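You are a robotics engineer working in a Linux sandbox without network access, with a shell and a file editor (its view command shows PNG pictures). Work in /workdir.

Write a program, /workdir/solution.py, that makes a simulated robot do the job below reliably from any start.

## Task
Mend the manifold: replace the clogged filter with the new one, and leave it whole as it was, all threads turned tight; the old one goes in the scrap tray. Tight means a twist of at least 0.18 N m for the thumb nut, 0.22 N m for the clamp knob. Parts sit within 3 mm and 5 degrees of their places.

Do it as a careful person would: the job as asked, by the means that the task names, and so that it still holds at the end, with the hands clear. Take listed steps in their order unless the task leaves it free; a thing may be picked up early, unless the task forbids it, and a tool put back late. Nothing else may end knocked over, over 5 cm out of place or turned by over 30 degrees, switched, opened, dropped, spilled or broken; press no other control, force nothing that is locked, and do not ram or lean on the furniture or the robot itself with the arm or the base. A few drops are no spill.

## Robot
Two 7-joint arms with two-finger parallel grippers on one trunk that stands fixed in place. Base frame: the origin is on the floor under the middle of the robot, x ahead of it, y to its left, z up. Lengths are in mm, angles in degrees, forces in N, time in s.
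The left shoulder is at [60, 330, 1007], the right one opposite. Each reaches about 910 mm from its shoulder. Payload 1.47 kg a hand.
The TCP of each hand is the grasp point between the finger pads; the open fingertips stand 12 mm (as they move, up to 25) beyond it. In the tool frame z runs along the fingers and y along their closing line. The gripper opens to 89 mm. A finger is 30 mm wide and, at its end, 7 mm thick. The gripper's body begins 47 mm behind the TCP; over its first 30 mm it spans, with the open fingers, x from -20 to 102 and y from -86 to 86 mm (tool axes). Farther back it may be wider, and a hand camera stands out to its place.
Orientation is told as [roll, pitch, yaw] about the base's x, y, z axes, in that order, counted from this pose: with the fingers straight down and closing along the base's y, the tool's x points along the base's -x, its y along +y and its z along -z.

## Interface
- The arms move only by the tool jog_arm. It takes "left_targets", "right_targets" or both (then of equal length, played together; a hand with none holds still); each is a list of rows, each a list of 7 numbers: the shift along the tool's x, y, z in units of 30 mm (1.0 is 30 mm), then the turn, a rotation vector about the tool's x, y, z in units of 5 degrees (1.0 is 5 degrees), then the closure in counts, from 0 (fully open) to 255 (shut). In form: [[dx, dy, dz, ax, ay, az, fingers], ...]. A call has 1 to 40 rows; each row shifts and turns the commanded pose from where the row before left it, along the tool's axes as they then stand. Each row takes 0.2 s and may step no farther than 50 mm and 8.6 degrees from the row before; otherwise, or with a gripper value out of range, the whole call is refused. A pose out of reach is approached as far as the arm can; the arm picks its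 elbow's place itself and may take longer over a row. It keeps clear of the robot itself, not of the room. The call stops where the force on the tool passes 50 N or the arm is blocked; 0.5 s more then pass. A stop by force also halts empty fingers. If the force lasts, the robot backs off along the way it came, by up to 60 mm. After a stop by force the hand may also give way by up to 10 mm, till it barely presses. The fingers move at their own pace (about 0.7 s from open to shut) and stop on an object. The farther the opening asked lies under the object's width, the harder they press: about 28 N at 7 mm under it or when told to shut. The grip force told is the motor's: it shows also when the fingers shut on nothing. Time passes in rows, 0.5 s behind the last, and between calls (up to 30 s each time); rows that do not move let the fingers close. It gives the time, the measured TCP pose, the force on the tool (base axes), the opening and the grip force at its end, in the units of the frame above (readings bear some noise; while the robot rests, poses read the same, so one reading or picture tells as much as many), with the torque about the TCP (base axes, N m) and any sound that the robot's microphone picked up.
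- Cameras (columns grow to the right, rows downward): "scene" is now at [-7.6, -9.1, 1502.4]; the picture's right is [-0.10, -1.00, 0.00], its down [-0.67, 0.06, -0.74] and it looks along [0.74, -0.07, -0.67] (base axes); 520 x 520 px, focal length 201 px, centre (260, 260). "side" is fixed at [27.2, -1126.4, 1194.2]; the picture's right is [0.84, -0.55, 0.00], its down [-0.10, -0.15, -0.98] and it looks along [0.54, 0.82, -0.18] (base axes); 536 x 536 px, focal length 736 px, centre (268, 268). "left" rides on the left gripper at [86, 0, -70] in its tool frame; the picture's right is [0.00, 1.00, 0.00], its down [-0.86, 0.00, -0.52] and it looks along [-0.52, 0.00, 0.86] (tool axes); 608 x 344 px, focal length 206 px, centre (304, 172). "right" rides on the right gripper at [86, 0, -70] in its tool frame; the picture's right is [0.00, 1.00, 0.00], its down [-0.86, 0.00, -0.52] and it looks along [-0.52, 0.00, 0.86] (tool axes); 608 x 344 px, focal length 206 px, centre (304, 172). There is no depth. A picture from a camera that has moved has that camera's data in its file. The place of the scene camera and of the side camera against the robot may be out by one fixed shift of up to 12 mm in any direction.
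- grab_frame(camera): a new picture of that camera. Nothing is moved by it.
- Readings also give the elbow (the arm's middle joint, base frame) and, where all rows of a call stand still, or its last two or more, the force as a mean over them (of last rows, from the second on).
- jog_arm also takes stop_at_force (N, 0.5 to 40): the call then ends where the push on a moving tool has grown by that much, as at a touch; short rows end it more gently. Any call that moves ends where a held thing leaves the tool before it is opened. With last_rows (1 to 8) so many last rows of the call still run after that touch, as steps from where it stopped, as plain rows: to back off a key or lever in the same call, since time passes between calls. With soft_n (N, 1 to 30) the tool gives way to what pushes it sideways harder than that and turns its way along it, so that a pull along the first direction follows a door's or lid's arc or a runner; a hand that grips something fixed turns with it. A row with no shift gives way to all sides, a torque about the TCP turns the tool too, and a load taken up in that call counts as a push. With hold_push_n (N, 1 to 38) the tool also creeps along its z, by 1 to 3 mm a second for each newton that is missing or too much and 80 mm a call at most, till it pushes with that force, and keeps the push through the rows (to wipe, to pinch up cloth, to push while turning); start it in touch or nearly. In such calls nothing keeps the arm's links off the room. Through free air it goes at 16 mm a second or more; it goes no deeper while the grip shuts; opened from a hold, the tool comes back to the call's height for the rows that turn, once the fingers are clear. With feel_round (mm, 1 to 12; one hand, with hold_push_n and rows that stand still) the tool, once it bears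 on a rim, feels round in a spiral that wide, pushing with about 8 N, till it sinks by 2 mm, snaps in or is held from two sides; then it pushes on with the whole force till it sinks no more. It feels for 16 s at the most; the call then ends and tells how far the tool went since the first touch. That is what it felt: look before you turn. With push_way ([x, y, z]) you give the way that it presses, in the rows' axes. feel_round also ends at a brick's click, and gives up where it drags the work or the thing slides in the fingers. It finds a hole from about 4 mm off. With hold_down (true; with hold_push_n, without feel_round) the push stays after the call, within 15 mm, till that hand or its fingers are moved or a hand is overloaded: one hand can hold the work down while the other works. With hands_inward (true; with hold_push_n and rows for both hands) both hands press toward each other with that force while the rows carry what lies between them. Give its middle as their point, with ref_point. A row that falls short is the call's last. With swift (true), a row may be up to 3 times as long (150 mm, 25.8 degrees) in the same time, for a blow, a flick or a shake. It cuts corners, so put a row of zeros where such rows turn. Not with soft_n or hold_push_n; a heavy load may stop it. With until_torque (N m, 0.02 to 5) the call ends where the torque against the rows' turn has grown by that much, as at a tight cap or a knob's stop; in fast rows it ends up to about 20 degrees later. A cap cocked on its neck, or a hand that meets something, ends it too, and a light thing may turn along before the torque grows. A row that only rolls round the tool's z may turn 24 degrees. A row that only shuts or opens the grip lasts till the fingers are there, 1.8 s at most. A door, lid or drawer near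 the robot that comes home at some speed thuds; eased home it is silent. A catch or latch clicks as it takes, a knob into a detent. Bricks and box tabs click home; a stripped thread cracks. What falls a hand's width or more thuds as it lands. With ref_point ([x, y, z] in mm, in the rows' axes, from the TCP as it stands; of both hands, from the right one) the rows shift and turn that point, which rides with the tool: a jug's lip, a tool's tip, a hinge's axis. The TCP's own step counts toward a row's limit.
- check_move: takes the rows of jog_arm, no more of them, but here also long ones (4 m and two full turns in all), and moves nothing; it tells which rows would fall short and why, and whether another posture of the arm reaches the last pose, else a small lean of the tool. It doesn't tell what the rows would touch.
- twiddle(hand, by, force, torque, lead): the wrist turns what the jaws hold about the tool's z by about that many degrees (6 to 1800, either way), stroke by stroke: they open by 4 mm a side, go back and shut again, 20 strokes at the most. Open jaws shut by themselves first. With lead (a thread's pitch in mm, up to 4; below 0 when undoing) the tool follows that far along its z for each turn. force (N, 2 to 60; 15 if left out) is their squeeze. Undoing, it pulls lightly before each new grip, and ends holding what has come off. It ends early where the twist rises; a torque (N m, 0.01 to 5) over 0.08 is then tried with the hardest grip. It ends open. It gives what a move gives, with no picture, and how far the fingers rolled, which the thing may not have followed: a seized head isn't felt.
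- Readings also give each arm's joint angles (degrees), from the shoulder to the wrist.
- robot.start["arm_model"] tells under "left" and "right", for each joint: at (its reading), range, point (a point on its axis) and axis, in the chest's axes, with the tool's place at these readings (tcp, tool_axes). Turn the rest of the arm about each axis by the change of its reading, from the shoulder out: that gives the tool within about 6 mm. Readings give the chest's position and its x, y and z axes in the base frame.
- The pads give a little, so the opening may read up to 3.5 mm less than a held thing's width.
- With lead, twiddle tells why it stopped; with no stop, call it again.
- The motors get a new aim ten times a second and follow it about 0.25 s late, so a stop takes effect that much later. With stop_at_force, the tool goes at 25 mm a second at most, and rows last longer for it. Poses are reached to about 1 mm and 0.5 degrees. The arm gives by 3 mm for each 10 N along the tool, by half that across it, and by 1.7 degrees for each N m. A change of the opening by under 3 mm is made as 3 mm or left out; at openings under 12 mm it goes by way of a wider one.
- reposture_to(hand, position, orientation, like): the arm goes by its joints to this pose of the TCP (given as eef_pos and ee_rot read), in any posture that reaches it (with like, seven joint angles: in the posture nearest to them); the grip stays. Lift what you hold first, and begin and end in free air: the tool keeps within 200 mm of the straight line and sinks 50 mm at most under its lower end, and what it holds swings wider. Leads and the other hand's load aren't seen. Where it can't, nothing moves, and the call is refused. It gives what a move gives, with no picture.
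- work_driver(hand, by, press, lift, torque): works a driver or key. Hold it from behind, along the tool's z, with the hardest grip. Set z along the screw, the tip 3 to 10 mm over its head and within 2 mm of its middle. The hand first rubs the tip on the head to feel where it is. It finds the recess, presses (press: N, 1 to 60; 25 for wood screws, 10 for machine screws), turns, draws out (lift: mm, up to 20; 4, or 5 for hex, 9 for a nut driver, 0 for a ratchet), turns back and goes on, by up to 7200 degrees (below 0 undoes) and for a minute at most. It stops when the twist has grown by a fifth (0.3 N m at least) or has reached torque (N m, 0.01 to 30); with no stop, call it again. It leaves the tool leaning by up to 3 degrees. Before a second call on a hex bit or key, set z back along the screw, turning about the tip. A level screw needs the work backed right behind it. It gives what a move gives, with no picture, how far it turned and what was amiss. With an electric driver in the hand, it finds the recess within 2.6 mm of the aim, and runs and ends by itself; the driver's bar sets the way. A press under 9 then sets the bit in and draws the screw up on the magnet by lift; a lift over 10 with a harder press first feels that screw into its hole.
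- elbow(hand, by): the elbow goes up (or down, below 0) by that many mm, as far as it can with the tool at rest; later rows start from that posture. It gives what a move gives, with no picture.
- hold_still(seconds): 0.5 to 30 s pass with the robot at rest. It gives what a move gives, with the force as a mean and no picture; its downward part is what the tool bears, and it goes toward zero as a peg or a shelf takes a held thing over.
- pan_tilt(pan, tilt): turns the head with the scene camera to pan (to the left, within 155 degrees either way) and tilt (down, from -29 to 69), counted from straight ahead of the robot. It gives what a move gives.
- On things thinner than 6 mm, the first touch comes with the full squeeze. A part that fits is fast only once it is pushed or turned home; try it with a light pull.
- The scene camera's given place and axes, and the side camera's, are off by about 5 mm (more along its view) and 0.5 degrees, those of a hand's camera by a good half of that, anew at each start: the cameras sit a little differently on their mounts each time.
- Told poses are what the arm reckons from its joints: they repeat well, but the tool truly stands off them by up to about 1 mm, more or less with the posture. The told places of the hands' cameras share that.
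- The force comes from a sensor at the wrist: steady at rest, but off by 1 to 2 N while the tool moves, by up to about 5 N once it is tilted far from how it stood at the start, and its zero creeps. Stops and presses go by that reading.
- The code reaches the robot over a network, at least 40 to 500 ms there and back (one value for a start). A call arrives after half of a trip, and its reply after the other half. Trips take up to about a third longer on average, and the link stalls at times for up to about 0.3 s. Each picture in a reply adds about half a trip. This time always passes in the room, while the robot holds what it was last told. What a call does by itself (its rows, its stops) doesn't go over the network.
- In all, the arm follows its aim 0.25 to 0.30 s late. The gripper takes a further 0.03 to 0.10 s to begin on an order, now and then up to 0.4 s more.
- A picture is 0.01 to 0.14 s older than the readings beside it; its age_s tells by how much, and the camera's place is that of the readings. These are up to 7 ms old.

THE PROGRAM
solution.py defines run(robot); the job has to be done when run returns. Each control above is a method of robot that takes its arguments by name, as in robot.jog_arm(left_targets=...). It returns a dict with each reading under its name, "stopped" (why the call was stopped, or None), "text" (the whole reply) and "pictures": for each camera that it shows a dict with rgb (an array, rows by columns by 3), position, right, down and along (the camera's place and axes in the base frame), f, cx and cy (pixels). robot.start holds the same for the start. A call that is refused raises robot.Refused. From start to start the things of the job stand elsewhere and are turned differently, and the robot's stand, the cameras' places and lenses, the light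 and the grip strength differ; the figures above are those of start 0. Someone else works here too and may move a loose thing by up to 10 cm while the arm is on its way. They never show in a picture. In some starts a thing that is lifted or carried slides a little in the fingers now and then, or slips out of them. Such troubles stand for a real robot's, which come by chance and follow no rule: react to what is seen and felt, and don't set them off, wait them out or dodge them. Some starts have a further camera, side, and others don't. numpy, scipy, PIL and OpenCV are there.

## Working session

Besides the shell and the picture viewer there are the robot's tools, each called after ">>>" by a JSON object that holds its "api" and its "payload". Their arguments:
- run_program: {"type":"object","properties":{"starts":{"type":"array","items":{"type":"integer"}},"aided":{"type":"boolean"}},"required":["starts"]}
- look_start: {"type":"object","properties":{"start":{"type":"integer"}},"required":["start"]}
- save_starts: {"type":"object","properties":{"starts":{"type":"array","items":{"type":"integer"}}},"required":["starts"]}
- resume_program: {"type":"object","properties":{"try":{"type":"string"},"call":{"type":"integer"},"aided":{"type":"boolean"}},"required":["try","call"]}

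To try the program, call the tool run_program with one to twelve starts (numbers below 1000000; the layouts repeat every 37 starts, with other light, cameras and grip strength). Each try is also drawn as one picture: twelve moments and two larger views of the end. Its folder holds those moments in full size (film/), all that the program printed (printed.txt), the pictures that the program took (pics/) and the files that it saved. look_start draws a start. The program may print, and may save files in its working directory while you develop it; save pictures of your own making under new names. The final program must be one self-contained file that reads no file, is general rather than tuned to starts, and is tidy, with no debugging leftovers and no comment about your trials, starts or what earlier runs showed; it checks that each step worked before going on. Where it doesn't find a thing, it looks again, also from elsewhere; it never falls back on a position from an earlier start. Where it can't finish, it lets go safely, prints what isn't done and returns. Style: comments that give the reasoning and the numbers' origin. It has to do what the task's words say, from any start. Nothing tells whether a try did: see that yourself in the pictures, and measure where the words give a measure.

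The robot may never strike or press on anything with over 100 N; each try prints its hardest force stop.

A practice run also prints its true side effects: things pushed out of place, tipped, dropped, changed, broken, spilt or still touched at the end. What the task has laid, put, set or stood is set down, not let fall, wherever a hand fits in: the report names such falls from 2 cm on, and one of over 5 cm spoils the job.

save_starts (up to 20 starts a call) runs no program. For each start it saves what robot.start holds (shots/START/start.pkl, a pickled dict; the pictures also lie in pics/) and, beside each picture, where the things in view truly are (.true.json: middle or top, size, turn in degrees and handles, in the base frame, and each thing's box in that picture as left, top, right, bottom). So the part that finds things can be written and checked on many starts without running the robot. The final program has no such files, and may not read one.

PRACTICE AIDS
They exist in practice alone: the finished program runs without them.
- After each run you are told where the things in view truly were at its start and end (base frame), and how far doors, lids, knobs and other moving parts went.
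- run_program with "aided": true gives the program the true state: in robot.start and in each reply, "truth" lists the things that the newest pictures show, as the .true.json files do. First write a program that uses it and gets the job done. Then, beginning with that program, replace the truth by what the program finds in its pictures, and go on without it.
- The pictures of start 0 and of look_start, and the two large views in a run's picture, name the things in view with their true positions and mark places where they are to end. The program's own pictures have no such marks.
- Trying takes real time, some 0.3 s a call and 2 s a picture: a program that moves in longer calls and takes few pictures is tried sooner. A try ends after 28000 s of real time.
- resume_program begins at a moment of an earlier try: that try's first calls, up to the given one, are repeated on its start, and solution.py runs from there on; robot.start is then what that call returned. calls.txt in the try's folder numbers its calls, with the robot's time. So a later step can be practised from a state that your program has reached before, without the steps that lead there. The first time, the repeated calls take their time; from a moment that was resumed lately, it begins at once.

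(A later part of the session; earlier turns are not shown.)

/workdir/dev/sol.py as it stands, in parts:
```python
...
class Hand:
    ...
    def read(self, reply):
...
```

View /workdir/dev/m.png

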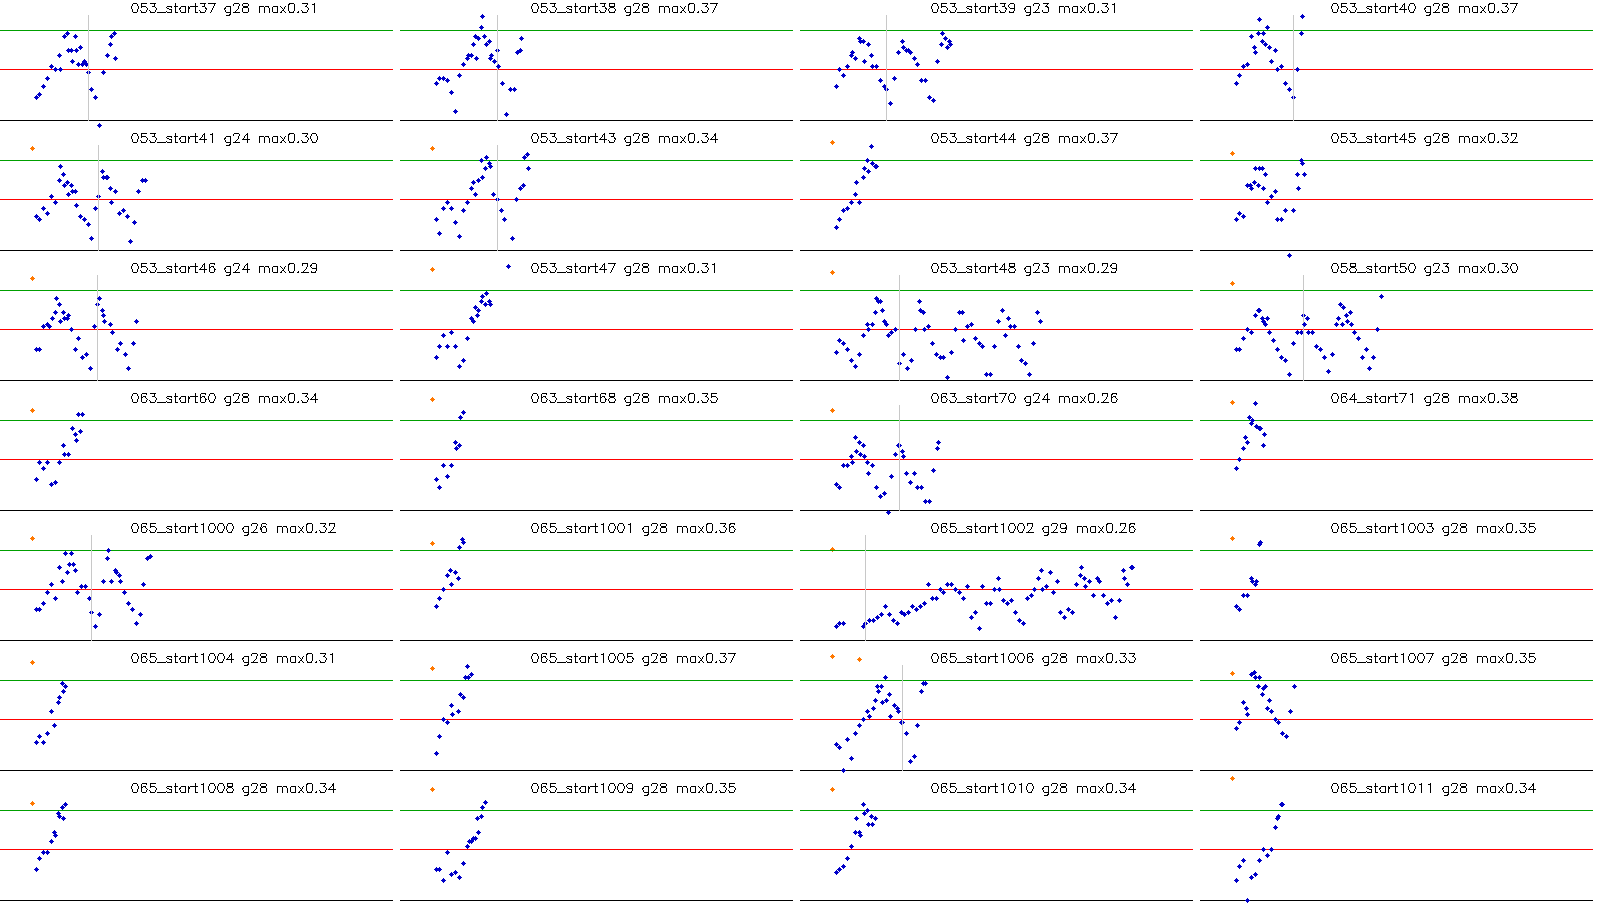

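```bash
cd /workdir; cat dev/exp_thread.py; cat dev/tw2.py; ls runs | grep start30; for d in runs/05[0-2]_start30; do echo $d; head -c 1500 $d/printed.txt; done; f=runs/065_start1002/trace.txt; a=$(grep -n "> screw_tight(.*thumb" $f | cut -d: -f1); sed -n "$((a-25)),$((a+32))p" $f | grep -v "match" | sed -E 's/ J \[.*//; s/ +/ /g' | cut -c1-190
```

```text
def run(robot):
    w = 25.5; name = "thumb nut"
    shut = (89.8 - (w - 9)) / 0.3545; wide = (89.8 - (w + 12)) / 0.3545
    S = {"c": shut}
    def jog(rows, **k): return robot.jog_arm(right_targets=rows + [[0]*6+[S["c"]]], **k)
    def yaw():
        T = {t["name"]: t for t in robot.grab_frame(camera="right")["truth"]}
        n, d = T[name], T.get("end disc", {})
        return f"[{n['yaw']:.0f} z{n['centre'][2]:.0f} d{d.get('yaw')}]"
    def roll(deg, pace, rise=None, **k):
        n = int(abs(deg) / pace + 0.999); rise = deg / 360 if rise is None else rise
        return jog([[0,0,-rise/30/n,0,0,-deg/5/n,S["c"]]]*n, **k)
    def fingers(c): S["c"] = c; return jog([])
    def screw(pre=0):
        out = []
        jog([[0,0,1/30,0,0,0,shut]]*14, stop_at_force=5); out.append(yaw())
        if pre: roll(pre, 8, 0)
        for k in range(7):
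            roll(-270 - (pre if k == 0 else 0), 23.9, -0.75 - (k == 0)); fingers(wide); z = roll(270, 23.9, 1.0*(k == 0))["right_moment"][2]; fingers(shut)
        out.append(yaw())
        r = roll(-270, 8, until_torque=0.1); out.append(f"stop {bool(r['stopped'])} " + yaw())
        for i in range(8):
            r = roll(-3, 3); out.append(f"{r['right_moment'][2]-z:.2f}" + (f" {yaw()}" if i % 4 == 3 else ""))
        print(" ".join(out))
    screw()
import sys,re,glob,numpy as np,cv2
im=np.full((800,1400,3),255,np.uint8)
rng=np.random.default_rng(1)
for d in sorted(glob.glob(f'/workdir/runs/020_*')+glob.glob('/workdir/runs/016_*')):
    L=open(d+'/trace.txt').read().split('\n'); cur=None; col=tuple(int(c) for c in rng.integers(0,220,3))
    for l in L:
        if '> screw_tight' in l: cur=[l.split(',')[1][:-1],[],0,None,None]
        elif cur:
            m=re.search(r'(roll|go|grip)\(\w+,(.*?)\) = (\w+).*yaw (-?\d+) F .* M (-?[\d.]+) w ([\d.]+) g ([\d.]+)',l)
            if m:
                yaw,M=float(m[4]),float(m[5])
                if m[1]=='go': cur[3]=M
                if m[1]=='roll' and m[2].startswith('-'):
                    cur[2]+=(cur[4]-yaw) if cur[4] is not None else 270
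                    cur[1].append((cur[2],M-(cur[3] or 0),m[3]))
                cur[4]=yaw
            if '< screw_tight' in l or '! screw_tight' in l:
                y0=380 if 'nut' in cur[0] else 780
                P=[(int((t-2080)*6),int(y0-M*800),s) for t,M,s in cur[1] if t>2080]
                for a,b in zip(P,P[1:]): cv2.line(im,a[:2],b[:2],col,1)
                for a in P:
                    if a[2]=='False': cv2.circle(im,a[:2],5,col,-1)
                cur=None
for t in range(2080,2320,20): cv2.line(im,((t-2080)*6,0),((t-2080)*6,800),(220,220,220)); cv2.putText(im,str(t),((t-2080)*6,398),0,.45,(0,0,0))
for y0 in (380,780):
    for M in (0,.1,.2,.3,.4): cv2.line(im,(0,int(y0-M*800)),(1400,int(y0-M*800)),(200,200,200)); cv2.putText(im,str(M),(0,int(y0-M*800)),0,.45,(0,0,0))
cv2.imwrite('/workdir/dev/m.png',im)
020_start30
023_start30
026_start30
030_start30
031_start30
032_start30
033_start30
035_start30
037_start30
038_start30
040_start30
041_start30
042_start30
043_start30
044_start30
045_start30
046_start30
047_start30
048_start30
049_start30
050_start30
051_start30
052_start30
runs/050_start30
control [n-59 d-90 f-90] 0.07 0.04 0.05 0.05 0.05 0.12 [n-76 d-93 f-91]
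filter 50.0 0.02/[0.  1.6 0. ] 0.01/[0.  1.8 0.1] 0.02/[0.1 1.8 0.1]
gripped [n-31 d-93 f-91] 0.09 0.11 0.17 0.12 0.13 0.10 [n-41 d-93 f-91]
filter 50.0 -0.01/[ 0.3  1.7 -0.3] -0.04/[ 0.4  1.6 -0.5] -0.06/[ 0.6  1.8 -0.7]
turned [n-34 d-82 f-79] 0.10 0.08 0.16 0.14 0.19 0.23 [n-45 d-82 f-79]
filter 49.6 0.00/[ 0.2  1.6 -0.4] 0.01/[ 0.3  1.5 -0.3] 0.00/[ 0.3  1.5 -0.5]
shifted [n-29 d-83 f-79] 0.08 0.11 0.14 0.18 0.14 0.10 [n-39 d-83 f-79]
t 512.2 calls 281 views 0 cpu 1
runs/051_start30
[n-33 d-75 f7] -3:0.40[n-33 d-75 f7] -6:0.42[n-33 d-75 f7] -9:0.46[n-33 d-75 f7] -12:0.55[n-33 d-75 f7] -15:0.52[n-33 d-75 f7] -18:0.41[n-33 d-75 f7] -21:0.28[n-33 d-75 f7] -15:-0.21[n-33 d-75 f7] -9:-0.18[n-33 d-75 f7] -3:-0.21[n-33 d-75 f7] 0:-0.40[n-33 d-75 f7]
t 825.7 calls 449 views 0 cpu 0
runs/052_start30
loosen -0.21 -0.10 -0.16 -0.17
[n-26 d-75 f7] -0.11 -2:0.38 -4:0.35 -2:-0.35 0:-0.42 2:-0.39 0:0.26 [n-26 d-75 f7]
loosen -0.12 -0.13 -0.11 -0.10
[n-18 d-75 f7] -0.11 -2:0.35 -4:0.41 -2:-0.34 0:-0.41 2:-0.42 0:0.29 [n-17 d-74 f8]
loosen -0.05 -0.04 -0.04 -0.04
[n-9 d-74 f8] -0.14 -2:0.23 -4:0.29 -2:-0.26 0:-0.26 2:-0.22 0:0.18 [n-8 d-73 f9]
loosen -0.04 -0.04 -0.03 -0.03
[n-1 d-73 f9] 0.10 -2:0.11 -4:0.15 -2:-0.09 0:-0.07 2:-0.03 0:0.03 [n0 d-73 f9]
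loosen -0.01 -0.01 -0.01 -0.02
[n8 d-73 f9] -0.01 -2:0.02 -4:0.05 -2:0.03 0:0.02 2:0.00 0:0.01 [n8 d-73 f9]
loosen -0.01 -0.01 -0.01 -0.01
[n16 d-73 f9] -0.02 -2:0.00 -4:0.00 -2:-0.01 0:-0.02 2:-0.03 0:-0.01 [n16 d-72 f9]
t 1066.6 calls 586 views 0 cpu 1
 642.4 #330 grip(right,thumb nut,([589.86 -369.97 740.01],[0.00 0.00 1.00])) = True err [0.24 0.17 -0.66] z 766.2 yaw -184 F [-0.50 0.20 -0.20] M 0.000 w 25.6 g 27.9
 642.4 #330 > lift(right)
 642.4 #331 view52 right
 645.6 #332 go(right,([589.86 -369.97 806.88],-184.31,0),pace=5,touch=15) = True err [0.14 0.17 0.32] z 807.2 yaw -184 F [-0.50 0.10 -0.20] M 0.000 w 25.6 g 27.7
 645.6 #332 > check_grip(right)
 645.6 #333 view53 right
 645.6 #333 < check_grip = view53 
 645.6 #333 < lift = right 
 645.6 #333 < pick = right 
 645.6 #333 > put_on_post(right)
 645.6 #333 > carry(right,([639.73 -149.66 936.20],-27.73,0.00))
 647.4 #334 go(right,([589.86 -369.97 816.20],-184.31,0),pace=18) = True err [-0.46 0.37 -0.30] z 815.9 yaw -184 F [0.00 0.00 -0.30] M 0.010 w 25.6 g 27.5
 652.5 #335 go(right,([604.26 -305.68 816.20],-27.73,0.00),pace=18) = True err [0.04 -0.62 0.40] z 816.6 yaw -28 F [-0.60 0.20 -0.30] M 0.020 w 25.6 g 27.8
 653.8 #336 go(right,([604.26 -305.68 806.20],-27.73,0.00),pace=18) = True err [-0.26 0.08 0.20] z 806.4 yaw -28 F [-0.30 0.10 -0.50] M 0.020 w 25.6 g 27.6
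 656.0 #337 go(right,([604.26 -305.68 931.20],-27.73,0.00),pace=35) = True err [-0.16 0.08 0.30] z 931.5 yaw -28 F [-0.10 0.20 -0.20] M 0.010 w 25.6 g 27.6
 658.0 #338 go(right,([639.73 -149.66 936.20],-27.73,0.00),pace=35) = True err [-0.83 -0.14 0.20] z 936.4 yaw -28 F [-0.30 0.40 -0.30] M 0.010 w 25.6 g 26.9
 658.0 #338 > thread_on(right,-27.73)
 658.0 #338 > check_grip(right)
 658.0 #339 view54 right
 658.0 #339 < check_grip = view54 
 659.7 #340 go(right,([639.73 -149.66 924.20],-27.73,0.00)) = True err [-0.63 0.06 0.90] z 925.1 yaw -28 F [-0.50 -0.10 -0.60] M 0.010 w 25.6 g 27.6
 668.6 #341 go(right,([639.73 -149.66 880.20],-27.73,0.00),pace=1.00,touch=5,bound=True) = False err [0.00 0.00 0.00] z 886.2 yaw -28 F [0.00 0.00 0.10] M 0.010 w 25.3 g 27.5
 668.6 #341 > screw_tight(right,thumb nut)
 672.4 #342 roll(right,-270.00,-1.75,23.90,until_torque=0.10) = True err [-0.10 0.20 1.05] z 885.5 yaw -298 F [3.30 0.20 -1.40] M 0.020 w 25.3 g 27.6
 677.1 #344 roll(right,270.00) = True err [-1.10 0.30 0.55] z 885.0 yaw -28 F [-0.10 0.10 0.10] M 0.000 w 37.8 g 0.1
 678.4 #345 go(right,([639.93 -149.76 886.11],-27.60,0)) = True err [-1.03 -0.04 0.19] z 886.3 yaw -28 F [-0.40 0.10 -0.20] M 0.000 w 37.8 g 0.0
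 680.4 #346 grip(right,thumb nut,([639.93 -149.76 859.26],[0.00 0.00 1.00])) = True err [-1.33 0.56 0.29] z 886.4 yaw -28 F [-0.80 0.50 -0.30] M -0.010 w 25.3 g 27.1
 685.4 #347 roll(right,-270.00,-1.75,23.90,until_torque=0.10) = True err [-0.53 -1.14 1.14] z 885.5 yaw -298 F [-2.10 -3.00 0.50] M 0.030 w 25.3 g 26.9
 685.4 #347 > comes_up(right,-0.20)
 686.6 #348 go(right,([639.93 -149.76 889.50],-297.60,0),bound=True) = True err [-0.53 -1.14 -3.90] z 885.6 yaw -298 F [2.60 -1.00 -7.50] M -0.010 w 25.3 g 27.5
 687.9 #349 go(right,([639.93 -149.76 885.50],-297.60,0),bound=True) = True err [-0.53 -1.14 0.10] z 885.6 yaw -298 F [-0.60 -2.50 0.10] M -0.010 w 25.3 g 27.0
 687.9 #349 < comes_up = False 
 692.5 #351 roll(right,270.00) = True err [-0.43 0.16 0.70] z 886.2 yaw -28 F [0.00 0.00 -0.20] M 0.020 w 38.4 g 0.2
 693.7 #352 go(right,([639.93 -149.76 885.36],-27.60,0)) = True err [-0.43 0.16 0.94] z 886.3 yaw -28 F [0.00 -0.10 -0.10] M 0.020 w 38.4 g 0.1
 695.5 #353 grip(right,thumb nut,([639.93 -149.76 858.51],[0.00 0.00 1.00])) = True err [-0.43 0.26 0.94] z 886.3 yaw -28 F [0.00 0.00 -0.20] M 0.010 w 25.3 g 27.1
 699.3 #354 roll(right,-270.00,-0.75,23.90,until_torque=0.10) = True err [-0.13 -0.44 1.19] z 885.8 yaw -298 F [-1.00 -2.40 0.40] M -0.020 w 25.3 g 27.6
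 703.9 #356 roll(right,270.00) = True err [0.07 0.36 0.69] z 885.3 yaw -28 F [0.00 -0.10 -0.10] M 0.000 w 38.4 g 0.1
 705.1 #357 go(right,([639.93 -149.76 884.61],-27.60,0)) = True err [-0.03 0.46 -0.31] z 884.3 yaw -28 F [-0.20 -0.20 0.10] M 0.010 w 38.4 g 0.0
 706.8 #358 grip(right,thumb nut,([639.93 -149.76 857.76],[0.00 0.00 1.00])) = True err [-0.13 0.06 0.69] z 885.3 yaw -28 F [-0.60 -0.70 2.60] M 0.000 w 25.3 g 27.7
 710.2 #359 roll(right,-270.00,-0.75,23.90,until_torque=0.10) = True err [-0.23 -0.54 0.84] z 884.7 yaw -298 F [-1.30 -1.30 2.90] M 0.030 w 25.3 g 27.5
 714.9 #361 roll(right,270.00) = True err [-0.23 0.16 -0.66] z 883.2 yaw -28 F [-0.20 0.20 -0.10] M 0.020 w 38.4 g 0.0
 716.1 #362 go(right,([639.93 -149.76 883.86],-27.60,0)) = True err [-0.13 0.26 -0.56] z 883.3 yaw -28 F [-0.10 0.30 0.00] M 0.020 w 38.4 g 0.1
 718.1 #363 grip(right,thumb nut,([639.93 -149.76 857.01],[0.00 0.00 1.00])) = True err [0.27 -0.24 -0.56] z 883.3 yaw -28 F [-0.40 0.00 -0.40] M 0.020 w 25.3 g 27.6
 721.5 #364 roll(right,-270.00,-0.75,23.90,until_torque=0.10) = True err [0.07 0.36 -0.51] z 882.6 yaw -298 F [-0.10 -0.10 0.00] M 0.000 w 25.3 g 27.0
 726.2 #366 roll(right,270.00) = True err [0.37 0.06 -0.81] z 882.3 yaw -28 F [-0.10 -0.10 -0.30] M 0.010 w 38.4 g 0.1
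 727.4 #367 go(right,([639.93 -149.76 883.11],-27.60,0)) = True err [0.27 0.16 -0.81] z 882.3 yaw -28 F [-0.10 0.00 -0.20] M 0.000 w 38.4 g 0.0
 729.4 #368 grip(right,thumb nut,([639.93 -149.76 856.26],[0.00 0.00 1.00])) = True err [0.27 -0.34 -0.21] z 882.9 yaw -28 F [-0.30 0.30 -0.20] M 0.000 w 25.3 g 27.1
 734.0 #369 roll(right,-270.00,-0.75,23.90,until_torque=0.10) = True err [0.17 0.06 -0.06] z 882.3 yaw -298 F [-0.60 -0.20 2.60] M 0.010 w 25.3 g 27.6
 738.6 #371 roll(right,270.00) = True err [-0.23 0.06 -0.26] z 882.1 yaw -28 F [-0.40 0.10 -0.40] M 0.010 w 38.4 g 0.1
 739.8 #372 go(right,([639.93 -149.76 882.36],-27.60,0)) = True err [-0.23 0.06 -0.16] z 882.2 yaw -28 F [-0.40 0.10 -0.30] M 0.020 w 38.4 g 0.1
 741.5 #373 grip(right,thumb nut,([639.93 -149.76 855.51],[0.00 0.00 1.00])) = True err [-0.13 0.16 -0.16] z 882.2 yaw -28 F [-0.40 0.20 -0.30] M 0.030 w 25.3 g 27.3
 751.4 #374 roll(right,-270.00,-0.75,8,until_torque=0.10) = True err [-0.13 -0.54 -0.31] z 881.3 yaw -298 F [0.30 0.50 -1.90] M -0.020 w 25.3 g 27.1
 756.8 #376 roll(right,270.00) = True err [-0.33 -0.14 0.59] z 882.2 yaw -28 F [0.10 0.00 -0.10] M 0.010 w 38.4 g 0.1
 758.1 #377 go(right,([639.93 -149.76 881.61],-27.60,0)) = True err [-0.33 -0.14 0.59] z 882.2 yaw -28 F [0.10 0.00 -0.20] M 0.000 w 38.4 g 0.1
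 759.9 #378 grip(right,thumb nut,([639.93 -149.76 854.76],[0.00 0.00 1.00])) = True err [-0.23 0.06 0.59] z 882.2 yaw -28 F [0.10 0.20 -0.40] M 0.010 w 25.3 g 27.8
```

```bash
cd /workdir; cat > solution.py <<'EOF'
def run(robot):
    w = 26
    shut = (89.8 - (w - 9)) / 0.3545; wide = (89.8 - (w + 12)) / 0.3545
    S = {"c": shut}
    def jog(rows, **k): return robot.jog_arm(right_targets=rows + [[0]*6+[S["c"]]], **k)
    def yaw():
        T = {t["name"]: t for t in robot.grab_frame(camera="right")["truth"]}
        return "[" + " ".join(f"{k}{T[n]['yaw']:.0f}" for k, n in (("n", "thumb nut"), ("d", "end disc"), ("f", "new filter")) if n in T) + "]"
    def roll(deg, pace=23.9):
        n = int(abs(deg) / pace + 0.999)
        return jog([[0,0,0,0,0,-deg/5/n,S["c"]]]*n)
    def fingers(c): S["c"] = c; return jog([])
    T = {t["name"]: t for t in robot.grab_frame(camera="right")["truth"]}
    print({n: (T[n]["centre"], T[n]["tilt"]) for n in ("thumb nut", "end disc", "new filter") if n in T})
    out = [yaw()]
    for i in range(1, 49):
        out.append(f"{roll(-3)['right_moment'][2]:.2f}" + (" " + yaw() if i % 3 == 0 else ""))
    print(" ".join(out))
    fingers(wide); roll(144); fingers(shut); out = [yaw()]
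    for i in range(1, 25):
        out.append(f"{roll(-2)['right_moment'][2]:.2f}" + (" " + yaw() if i % 6 == 0 else ""))
    print(" ".join(out))
EOF
grep -n "^389\|^ *389" runs/065_start1002/calls.txt | cut -c1-200
```

```text
389:389 786.3 s jog_arm
```

>>> {"api": "resume_program", "payload": {"try": "065_start1002", "call": 389, "aided": true}}

```text
start 1002: the program ran to its end; ended at 892 s after 98 calls; force stops 0; side effects: mf nut is still touched; picture: runs/066_start1002/film.png
truly, at the start (base frame, mm): bowl seal middle [640.0, -150.0, 782.0], turned -90.0 degrees; new filter middle [698.0, -468.0, 770.0], turned -109.0 degrees; filter bowl middle [640.0, -150.0, 831.0], turned -90.0 degrees; fiber washer middle [640.0, -150.0, 880.0], turned -90.0 degrees; clamp knob middle [640.0, -150.0, 894.0], turned -90.0 degrees; scrap top [610.0, 210.0, 744.0], turned -53.0 degrees
truly, at the end (base frame, mm): bowl seal middle [640.0, -150.0, 782.0], turned -90.0 degrees; new filter middle [640.0, -150.0, 818.0], turned -111.0 degrees; end disc middle [640.0, -150.0, 851.0], turned -79.0 degrees; filter bowl middle [590.0, 0.0, 787.0], turned -90.0 degrees; fiber washer middle [661.0, -300.0, 742.0], turned -89.0 degrees; thumb nut middle [640.0, -150.0, 859.0], turned -120.0 degrees; clamp knob middle [580.0, -290.0, 752.0], turned 167.0 degrees; clogged filter middle [615.0, 215.0, 774.0], turned -93.0 degrees; scrap top [610.0, 210.0, 744.0], turned -53.0 degrees; leaflet middle [917.0, -247.0, 873.0], turned -105.0 degrees; scrap tray middle [610.0, 210.0, 755.0], turned -53.0 degrees
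{'thumb nut': ([640.0, -150.0, 859.0], 0), 'end disc': ([640.0, -149.0, 851.0], 0), 'new filter': ([640.0, -150.0, 818.0], 0)}
[n-42 d-47 f-96] 0.08 0.07 0.06 [n-51 d-48 f-96] 0.11 0.07 0.09 [n-60 d-50 f-97] 0.07 0.10 0.11 [n-68 d-52 f-98] 0.09 0.11 0.12 [n-77 d-54 f-99] 0.12 0.13 0.20 [n-85 d-56 f-100] 0.15 0.14 0.19 [n-93 d-59 f-101] 0.20 0.15 0.20 [n-99 d-61 f-102] 0.18 0.15 0.13 [n-101 d-63 f-103] 0.18 0.16 0.14 [n-102 d-64 f-104] 0.09 0.07 0.17 [n-103 d-65 f-104] 0.19 0.24 0.22 [n-105 d-67 f-105] 0.20 0.07 0.17 [n-107 d-68 f-106] 0.22 0.19 0.13 [n-108 d-69 f-106] 0.13 0.08 0.11 [n-109 d-70 f-106] 0.23 0.25 0.22 [n-111 d-71 f-107] 0.21 0.25 0.16 [n-112 d-73 f-108]
[n-113 d-73 f-108] 0.11 0.12 0.04 0.11 0.14 0.24 [n-113 d-74 f-108] 0.24 0.25 0.24 0.25 0.21 0.23 [n-117 d-77 f-109] 0.20 0.23 0.15 0.19 0.18 0.10 [n-119 d-79 f-110] 0.12 0.11 0.09 0.08 0.16 0.14 [n-120 d-79 f-111]
```

```bash
cd /workdir; cat > dev/nut2.py <<'EOF'
import re,sys,glob,numpy as np
for f in sorted(sum((glob.glob(f'/workdir/runs/{a}*/trace.txt') for a in sys.argv[1:]),[])):
    L=open(f).read().split('\n'); out=[]
    for i,l in enumerate(L):
        if '< screw_tight = True' in l:
            j=max(k for k in range(i) if '> screw_tight' in L[k])
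            pts=[];turn=0;last=None
            for x in L[j-2:i]:
                m=re.search(r'(roll|grip|go)\(\w+,(.*?)\) = (\w+).* z ([\d.]+) yaw (-?\d+) F \[(.*?)\] M (-?[\d.]+) w ([\d.]+) g ([\d.]+)',x)
                if not m: continue
                yaw=float(m[5])
                if m[1]=='roll' and m[2].startswith('-') and last is not None: turn+=last-yaw; pts.append((turn,float(m[7]),m[3]=='True'))
                last=yaw
            p=np.array(pts); fs=p[np.argmin(p[:,2]),0] if p[:,2].min()==0 else np.nan
            at=lambda v: p[np.argmax(p[:,1]>v),0] if (p[:,1]>v).any() else np.nan
            out.append(f"stop {fs:.0f} .12@{at(.12):.0f} .18@{at(.18):.0f} .25@{at(.25):.0f} end {p[-1,0]:.0f}")
    if out: print(f.split('/')[-2],' | '.join(out))
EOF
python3 dev/nut2.py 053 058 063 064 065
```

```text
053_start37 stop 2116 .12@2128 .18@2131 .25@2141 end 2180 | stop 2154 .12@2163 .18@2175 .25@2175 end 2187
053_start38 stop 2110 .12@2113 .18@2134 .25@2142 end 2179 | stop 2150 .12@2159 .18@2175 .25@2181 end 2192
053_start39 stop 2118 .12@2124 .18@2130 .25@2139 end 2209 | stop 2150 .12@2156 .18@2160 .25@2179 end 2191
053_start40 stop 2112 .12@2115 .18@2121 .25@2127 end 2166 | stop 2154 .12@2163 .18@2169 .25@2179 end 2196
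053_start41 stop 2109 .12@2118 .18@2124 .25@2131 end 2196 | stop 2153 .12@2163 .18@2175 .25@2175 end 2195
053_start43 stop 2110 .12@2119 .18@2140 .25@2148 end 2184 | stop 2150 .12@2160 .18@2172 .25@2177 end 2187
053_start44 stop 2113 .12@2122 .18@2131 .25@2137 end 2147 | stop 2149 .12@2163 .18@2178 .25@2178 end 2191
053_start45 stop 2103 .12@2109 .18@2115 .25@2121 end 2159 | stop 2149 .12@2166 .18@2175 .25@2184 end 2190
053_start46 stop 2110 .12@2119 .18@2119 .25@2129 end 2190 | stop 2155 .12@2166 .18@2166 .25@2176 end 2192
053_start47 stop 2107 .12@2116 .18@2137 .25@2140 end 2152 | stop 2152 .12@2169 .18@2178 .25@2183 end 2193
053_start48 stop 2108 .12@2114 .18@2135 .25@2142 end 2268 | stop 2158 .12@2166 .18@2172 .25@2184 end 2188
058_start50 stop 2105 .12@2114 .18@2123 .25@2188 end 2220 | stop 2155 .12@2163 .18@2172 .25@2181 end 2188
063_start60 stop 2111 .12@2117 .18@2135 .25@2142 end 2150 | stop 2156 .12@2159 .18@2172 .25@2178 end 2192
063_start68 stop 2110 .12@2119 .18@2128 .25@2132 end 2134 | stop 2148 .12@2163 .18@2178 .25@2184 end 2189
063_start70 stop 2107 .12@2116 .18@2122 .25@2125 end 2189 | stop 2153 .12@2169 .18@2178 .25@2180 end 2193
064_start71 stop 2106 .12@2109 .18@2115 .25@2116 end 2131 | stop 2150 .12@2160 .18@2172 .25@2178 end 2192
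065_start1000 stop 2384 .12@2393 .18@2399 .25@2405 end 2475 | stop 2152 .12@2163 .18@2175 .25@2181 end 2193
065_start1001 stop 2109 .12@2115 .18@2121 .25@2130 end 2133 | stop 2149 .12@2158 .18@2169 .25@2180 end 2193
065_start1002 stop 2134 .12@2205 .18@2208 .25@2326 end 2365 | stop 2158 .12@2167 .18@2182 .25@2184 end 2199
065_start1003 stop 2112 .12@2121 .18@2127 .25@2133 end 2134 | stop 2150 .12@2165 .18@2178 .25@2181 end 2189
065_start1004 stop 2108 .12@2120 .18@2123 .25@2129 end 2134 | stop 2152 .12@2169 .18@2176 .25@2182 end 2193
065_start1005 stop 2105 .12@2114 .18@2120 .25@2127 end 2135 | stop 2151 .12@2160 .18@2172 .25@2178 end 2187
065_start1006 stop 2106 .12@2124 .18@2133 .25@2141 end 2178 | stop 2152 .12@2166 .18@2173 .25@2179 end 2185
065_start1007 stop 2105 .12@2108 .18@2114 .25@2120 end 2153 | stop 2153 .12@2165 .18@2177 .25@2183 end 2187
065_start1008 stop 2109 .12@2115 .18@2124 .25@2129 end 2135 | stop 2150 .12@2162 .18@2171 .25@2183 end 2189
065_start1009 stop 2109 .12@2121 .18@2136 .25@2144 end 2150 | stop 2150 .12@2159 .18@2177 .25@2178 end 2184
065_start1010 stop 2108 .12@2120 .18@2123 .25@2127 end 2141 | stop 2152 .12@2166 .18@2178 .25@2181 end 2190
065_start1011 stop 2109 .12@2118 .18@2142 .25@2142 end 2148 | stop 2152 .12@2169 .18@2178 .25@2181 end 2190
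```

```bash
cd /workdir; cat > solution.py <<'EOF'
def run(robot):
    w = 26
    shut = (89.8 - (w - 9)) / 0.3545; wide = (89.8 - (w + 12)) / 0.3545
    S = {"c": shut}
    def jog(rows, **k): return robot.jog_arm(right_targets=rows + [[0]*6+[S["c"]]], **k)
    def yaw():
        T = {t["name"]: t for t in robot.grab_frame(camera="right")["truth"]}
        return "[" + " ".join(f"{k}{T[n]['yaw']:.0f}" for k, n in (("n", "thumb nut"), ("d", "end disc"), ("f", "new filter")) if n in T) + "]"
    def roll(deg, pace=23.9):
        n = int(abs(deg) / pace + 0.999)
        return jog([[0,0,0,0,0,-deg/5/n,S["c"]]]*n)
    def fingers(c): S["c"] = c; return jog([])
    print(yaw()); roll(-60, 8); print(yaw())
    for k in range(9):
        fingers(wide); z = roll(60 if k == 0 else 48)['right_moment'][2]; fingers(shut); out = [yaw()]
        for i in range(1, 17):
            out.append(f"{roll(-3)['right_moment'][2]-z:.2f}")
        print(" ".join(out), yaw())
    fingers(wide); z = roll(-100)['right_moment'][2]; fingers(shut); print("undo", yaw())
    for k in range(8):
        print(" ".join(f"{roll(3)['right_moment'][2]-z:.2f}" for i in range(8)), yaw())
EOF
```

```text
(no output)
```

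>>> {"api": "resume_program", "payload": {"try": "065_start1002", "call": 389, "aided": true}}

```text
start 1002: the program ran to its end; ended at 1109 s after 268 calls; force stops 0; side effects: mf nut is still touched; picture: runs/067_start1002/film.png
truly, at the start (base frame, mm): bowl seal middle [640.0, -150.0, 782.0], turned -90.0 degrees; new filter middle [698.0, -468.0, 770.0], turned -109.0 degrees; filter bowl middle [640.0, -150.0, 831.0], turned -90.0 degrees; fiber washer middle [640.0, -150.0, 880.0], turned -90.0 degrees; clamp knob middle [640.0, -150.0, 894.0], turned -90.0 degrees; scrap top [610.0, 210.0, 744.0], turned -53.0 degrees
truly, at the end (base frame, mm): bowl seal middle [640.0, -150.0, 782.0], turned -90.0 degrees; new filter middle [640.0, -150.0, 818.0], turned -104.0 degrees; end disc middle [640.0, -150.0, 851.0], turned -64.0 degrees; filter bowl middle [590.0, 0.0, 787.0], turned -90.0 degrees; fiber washer middle [661.0, -300.0, 742.0], turned -89.0 degrees; thumb nut middle [640.0, -150.0, 859.0], turned -114.0 degrees; clamp knob middle [580.0, -290.0, 752.0], turned 167.0 degrees; clogged filter middle [615.0, 215.0, 774.0], turned -93.0 degrees; scrap top [610.0, 210.0, 744.0], turned -53.0 degrees; leaflet middle [917.0, -247.0, 873.0], turned -105.0 degrees; scrap tray middle [610.0, 210.0, 755.0], turned -53.0 degrees
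[n-42 d-47 f-96]
[n-98 d-49 f-97]
[n-98 d-49 f-97] 0.20 0.19 0.16 0.16 0.13 0.13 0.11 0.09 0.04 0.13 0.19 0.18 0.18 0.20 0.19 0.19 [n-107 d-57 f-101]
[n-107 d-57 f-101] 0.09 0.19 0.24 0.25 0.17 0.20 0.18 0.19 0.11 0.13 0.11 -0.01 0.11 0.18 0.21 0.22 [n-114 d-63 f-103]
[n-114 d-63 f-103] 0.12 0.06 0.05 0.14 0.18 0.25 0.23 0.21 0.15 0.19 0.15 0.10 0.10 -0.01 0.11 0.16 [n-119 d-67 f-105]
[n-119 d-67 f-105] 0.19 0.08 0.13 0.10 0.11 0.18 0.24 0.23 0.24 0.21 0.16 0.18 0.14 0.14 0.06 0.10 [n-122 d-70 f-107]
[n-122 d-70 f-107] 0.19 0.21 0.16 0.11 0.11 0.04 0.16 0.24 0.26 0.21 0.24 0.18 0.18 0.12 0.15 0.08 [n-126 d-73 f-108]
[n-126 d-73 f-108] 0.19 0.16 0.22 0.19 0.13 0.12 0.03 0.14 0.23 0.24 0.23 0.25 0.22 0.19 0.11 0.11 [n-130 d-77 f-110]
[n-130 d-77 f-110] 0.23 0.23 0.23 0.23 0.18 0.17 0.16 -0.04 0.12 0.20 0.26 0.36 0.22 0.19 0.17 0.18 [n-134 d-80 f-111]
[n-134 d-80 f-111] 0.20 0.33 0.24 0.26 0.27 0.21 0.14 0.17 0.12 0.07 0.16 0.26 0.30 0.24 0.21 0.23 [n-137 d-83 f-113]
[n-137 d-83 f-113] 0.12 0.22 0.29 0.27 0.28 0.21 0.22 0.17 0.14 0.13 0.03 0.16 0.18 0.27 0.31 0.22 [n-140 d-86 f-114]
undo [n-141 d-86 f-114]
-0.14 -0.07 -0.12 -0.11 0.04 -0.02 -0.19 -0.17 [n-139 d-85 f-113]
-0.24 -0.24 -0.23 -0.25 -0.22 -0.18 -0.05 -0.04 [n-135 d-82 f-112]
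0.00 -0.11 -0.18 -0.20 -0.20 -0.16 -0.22 -0.15 [n-132 d-79 f-111]
-0.17 -0.14 -0.06 -0.05 -0.04 -0.15 -0.27 -0.25 [n-129 d-76 f-110]
-0.22 -0.13 -0.16 -0.14 -0.14 -0.14 -0.06 -0.03 [n-126 d-73 f-108]
-0.10 -0.21 -0.22 -0.16 -0.13 -0.17 -0.09 -0.11 [n-121 d-70 f-107]
-0.17 -0.08 -0.13 -0.06 -0.12 -0.14 -0.15 -0.19 [n-118 d-67 f-105]
-0.19 -0.14 -0.14 -0.01 -0.15 -0.06 -0.06 -0.05 [n-114 d-64 f-104]
```

```bash
cd /workdir; cat > dev/exp_t2.py <<'EOF'
def run(robot):
    w = 26
    shut = (89.8 - (w - 9)) / 0.3545; wide = (89.8 - (w + 12)) / 0.3545
    S = {"c": shut}
    def jog(rows, **k): return robot.jog_arm(right_targets=rows + [[0]*6+[S["c"]]], **k)
    def yaw():
        T = {t["name"]: t for t in robot.grab_frame(camera="right")["truth"]}
        return "[" + " ".join(f"{k}{T[n]['yaw']:.0f}" for k, n in (("n", "thumb nut"), ("d", "end disc"), ("f", "new filter")) if n in T) + f" z{T['thumb nut']['centre'][2]:.0f} t{T['thumb nut']['tilt']}]"
    def roll(deg, pace=23.9, rise=0, **k):
        n = int(abs(deg) / pace + 0.999)
        return jog([[0,0,-rise/30/n,0,0,-deg/5/n,S["c"]]]*n, **k)
    def fingers(c): S["c"] = c; return jog([])
    print(yaw())
    if VARIANT == 1: fingers(wide); print(yaw()); fingers(shut)
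    for k in range(7):
        roll(-270, 23.9, -0.75 - (k < 2)); a = yaw(); fingers(wide); z = roll(270, 23.9, 1.0*(k < 2))["right_moment"][2]; fingers(shut); print(a, end=" ")
    roll(-170, 8, -0.47); out = ["\n2060", yaw()]
    for i in range(1, 21):
        out.append(f"{roll(-5)['right_moment'][2]-z:.2f}" + (" " + yaw() if i % 4 == 0 else ""))
    print(" ".join(out))
    fingers(wide); z = roll(200)["right_moment"][2]; fingers(shut); out = ["2160", yaw()]
    for i in range(1, 25):
        out.append(f"{roll(-5)['right_moment'][2]-z:.2f}" + (" " + yaw() if i % 4 == 0 else ""))
    print(" ".join(out))
EOF
(echo "VARIANT = 1"; cat dev/exp_t2.py) > solution.py
```

```text
(no output)
```

>>> {"api": "resume_program", "payload": {"try": "065_start1002", "call": 341, "aided": true}}

```text
start 1002: the program ran to its end; ended at 818 s after 100 calls; force stops 0; side effects: mf nut is still touched; picture: runs/068_start1002/film.png
truly, at the start (base frame, mm): bowl seal middle [640.0, -150.0, 782.0], turned -90.0 degrees; new filter middle [698.0, -468.0, 770.0], turned -109.0 degrees; filter bowl middle [640.0, -150.0, 831.0], turned -90.0 degrees; fiber washer middle [640.0, -150.0, 880.0], turned -90.0 degrees; clamp knob middle [640.0, -150.0, 894.0], turned -90.0 degrees; scrap top [610.0, 210.0, 744.0], turned -53.0 degrees
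truly, at the end (base frame, mm): bowl seal middle [640.0, -150.0, 782.0], turned -90.0 degrees; new filter middle [640.0, -150.0, 818.0], turned -103.0 degrees; end disc middle [640.0, -149.0, 851.0], turned -62.0 degrees; filter bowl middle [590.0, 0.0, 787.0], turned -90.0 degrees; fiber washer middle [661.0, -300.0, 742.0], turned -89.0 degrees; thumb nut middle [640.0, -150.0, 859.0], turned -102.0 degrees; clamp knob middle [580.0, -290.0, 752.0], turned 167.0 degrees; clogged filter middle [615.0, 215.0, 774.0], turned -93.0 degrees; scrap top [610.0, 210.0, 744.0], turned -53.0 degrees; leaflet middle [917.0, -247.0, 873.0], turned -105.0 degrees; scrap tray middle [610.0, 210.0, 755.0], turned -53.0 degrees
[n-46 d-44 f-95 z865 t0]
[n-46 d-44 f-95 z865 t0]
[n45 d-44 f-95 z864 t0] [n135 d-44 f-95 z864 t0] [n-135 d-44 f-95 z863 t0] [n-45 d-44 f-95 z862 t0] [n46 d-44 f-95 z861 t0] [n136 d-44 f-95 z861 t0] [n-134 d-44 f-95 z860 t0] 
2060 [n56 d-44 f-95 z860 t0] 0.02 0.00 0.04 0.02 [n36 d-44 f-95 z860 t0] 0.03 0.02 0.02 0.05 [n16 d-44 f-95 z859 t0] 0.03 0.04 0.05 0.03 [n-3 d-45 f-95 z859 t0] 0.04 0.05 0.05 0.06 [n-23 d-46 f-96 z859 t0] 0.01 0.06 0.04 0.04 [n-43 d-48 f-96 z859 t0]
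2160 [n-43 d-48 f-96 z859 t0] 0.07 0.08 0.07 0.08 [n-63 d-50 f-97 z859 t0] 0.10 0.09 0.13 0.12 [n-80 d-53 f-99 z859 t0] 0.10 0.07 0.04 0.13 [n-83 d-55 f-99 z859 t0] 0.12 0.14 0.17 0.17 [n-97 d-58 f-101 z859 t0] 0.16 0.21 0.09 0.06 [n-99 d-60 f-102 z859 t0] 0.11 0.19 0.14 0.14 [n-102 d-62 f-103 z859 t0]
```

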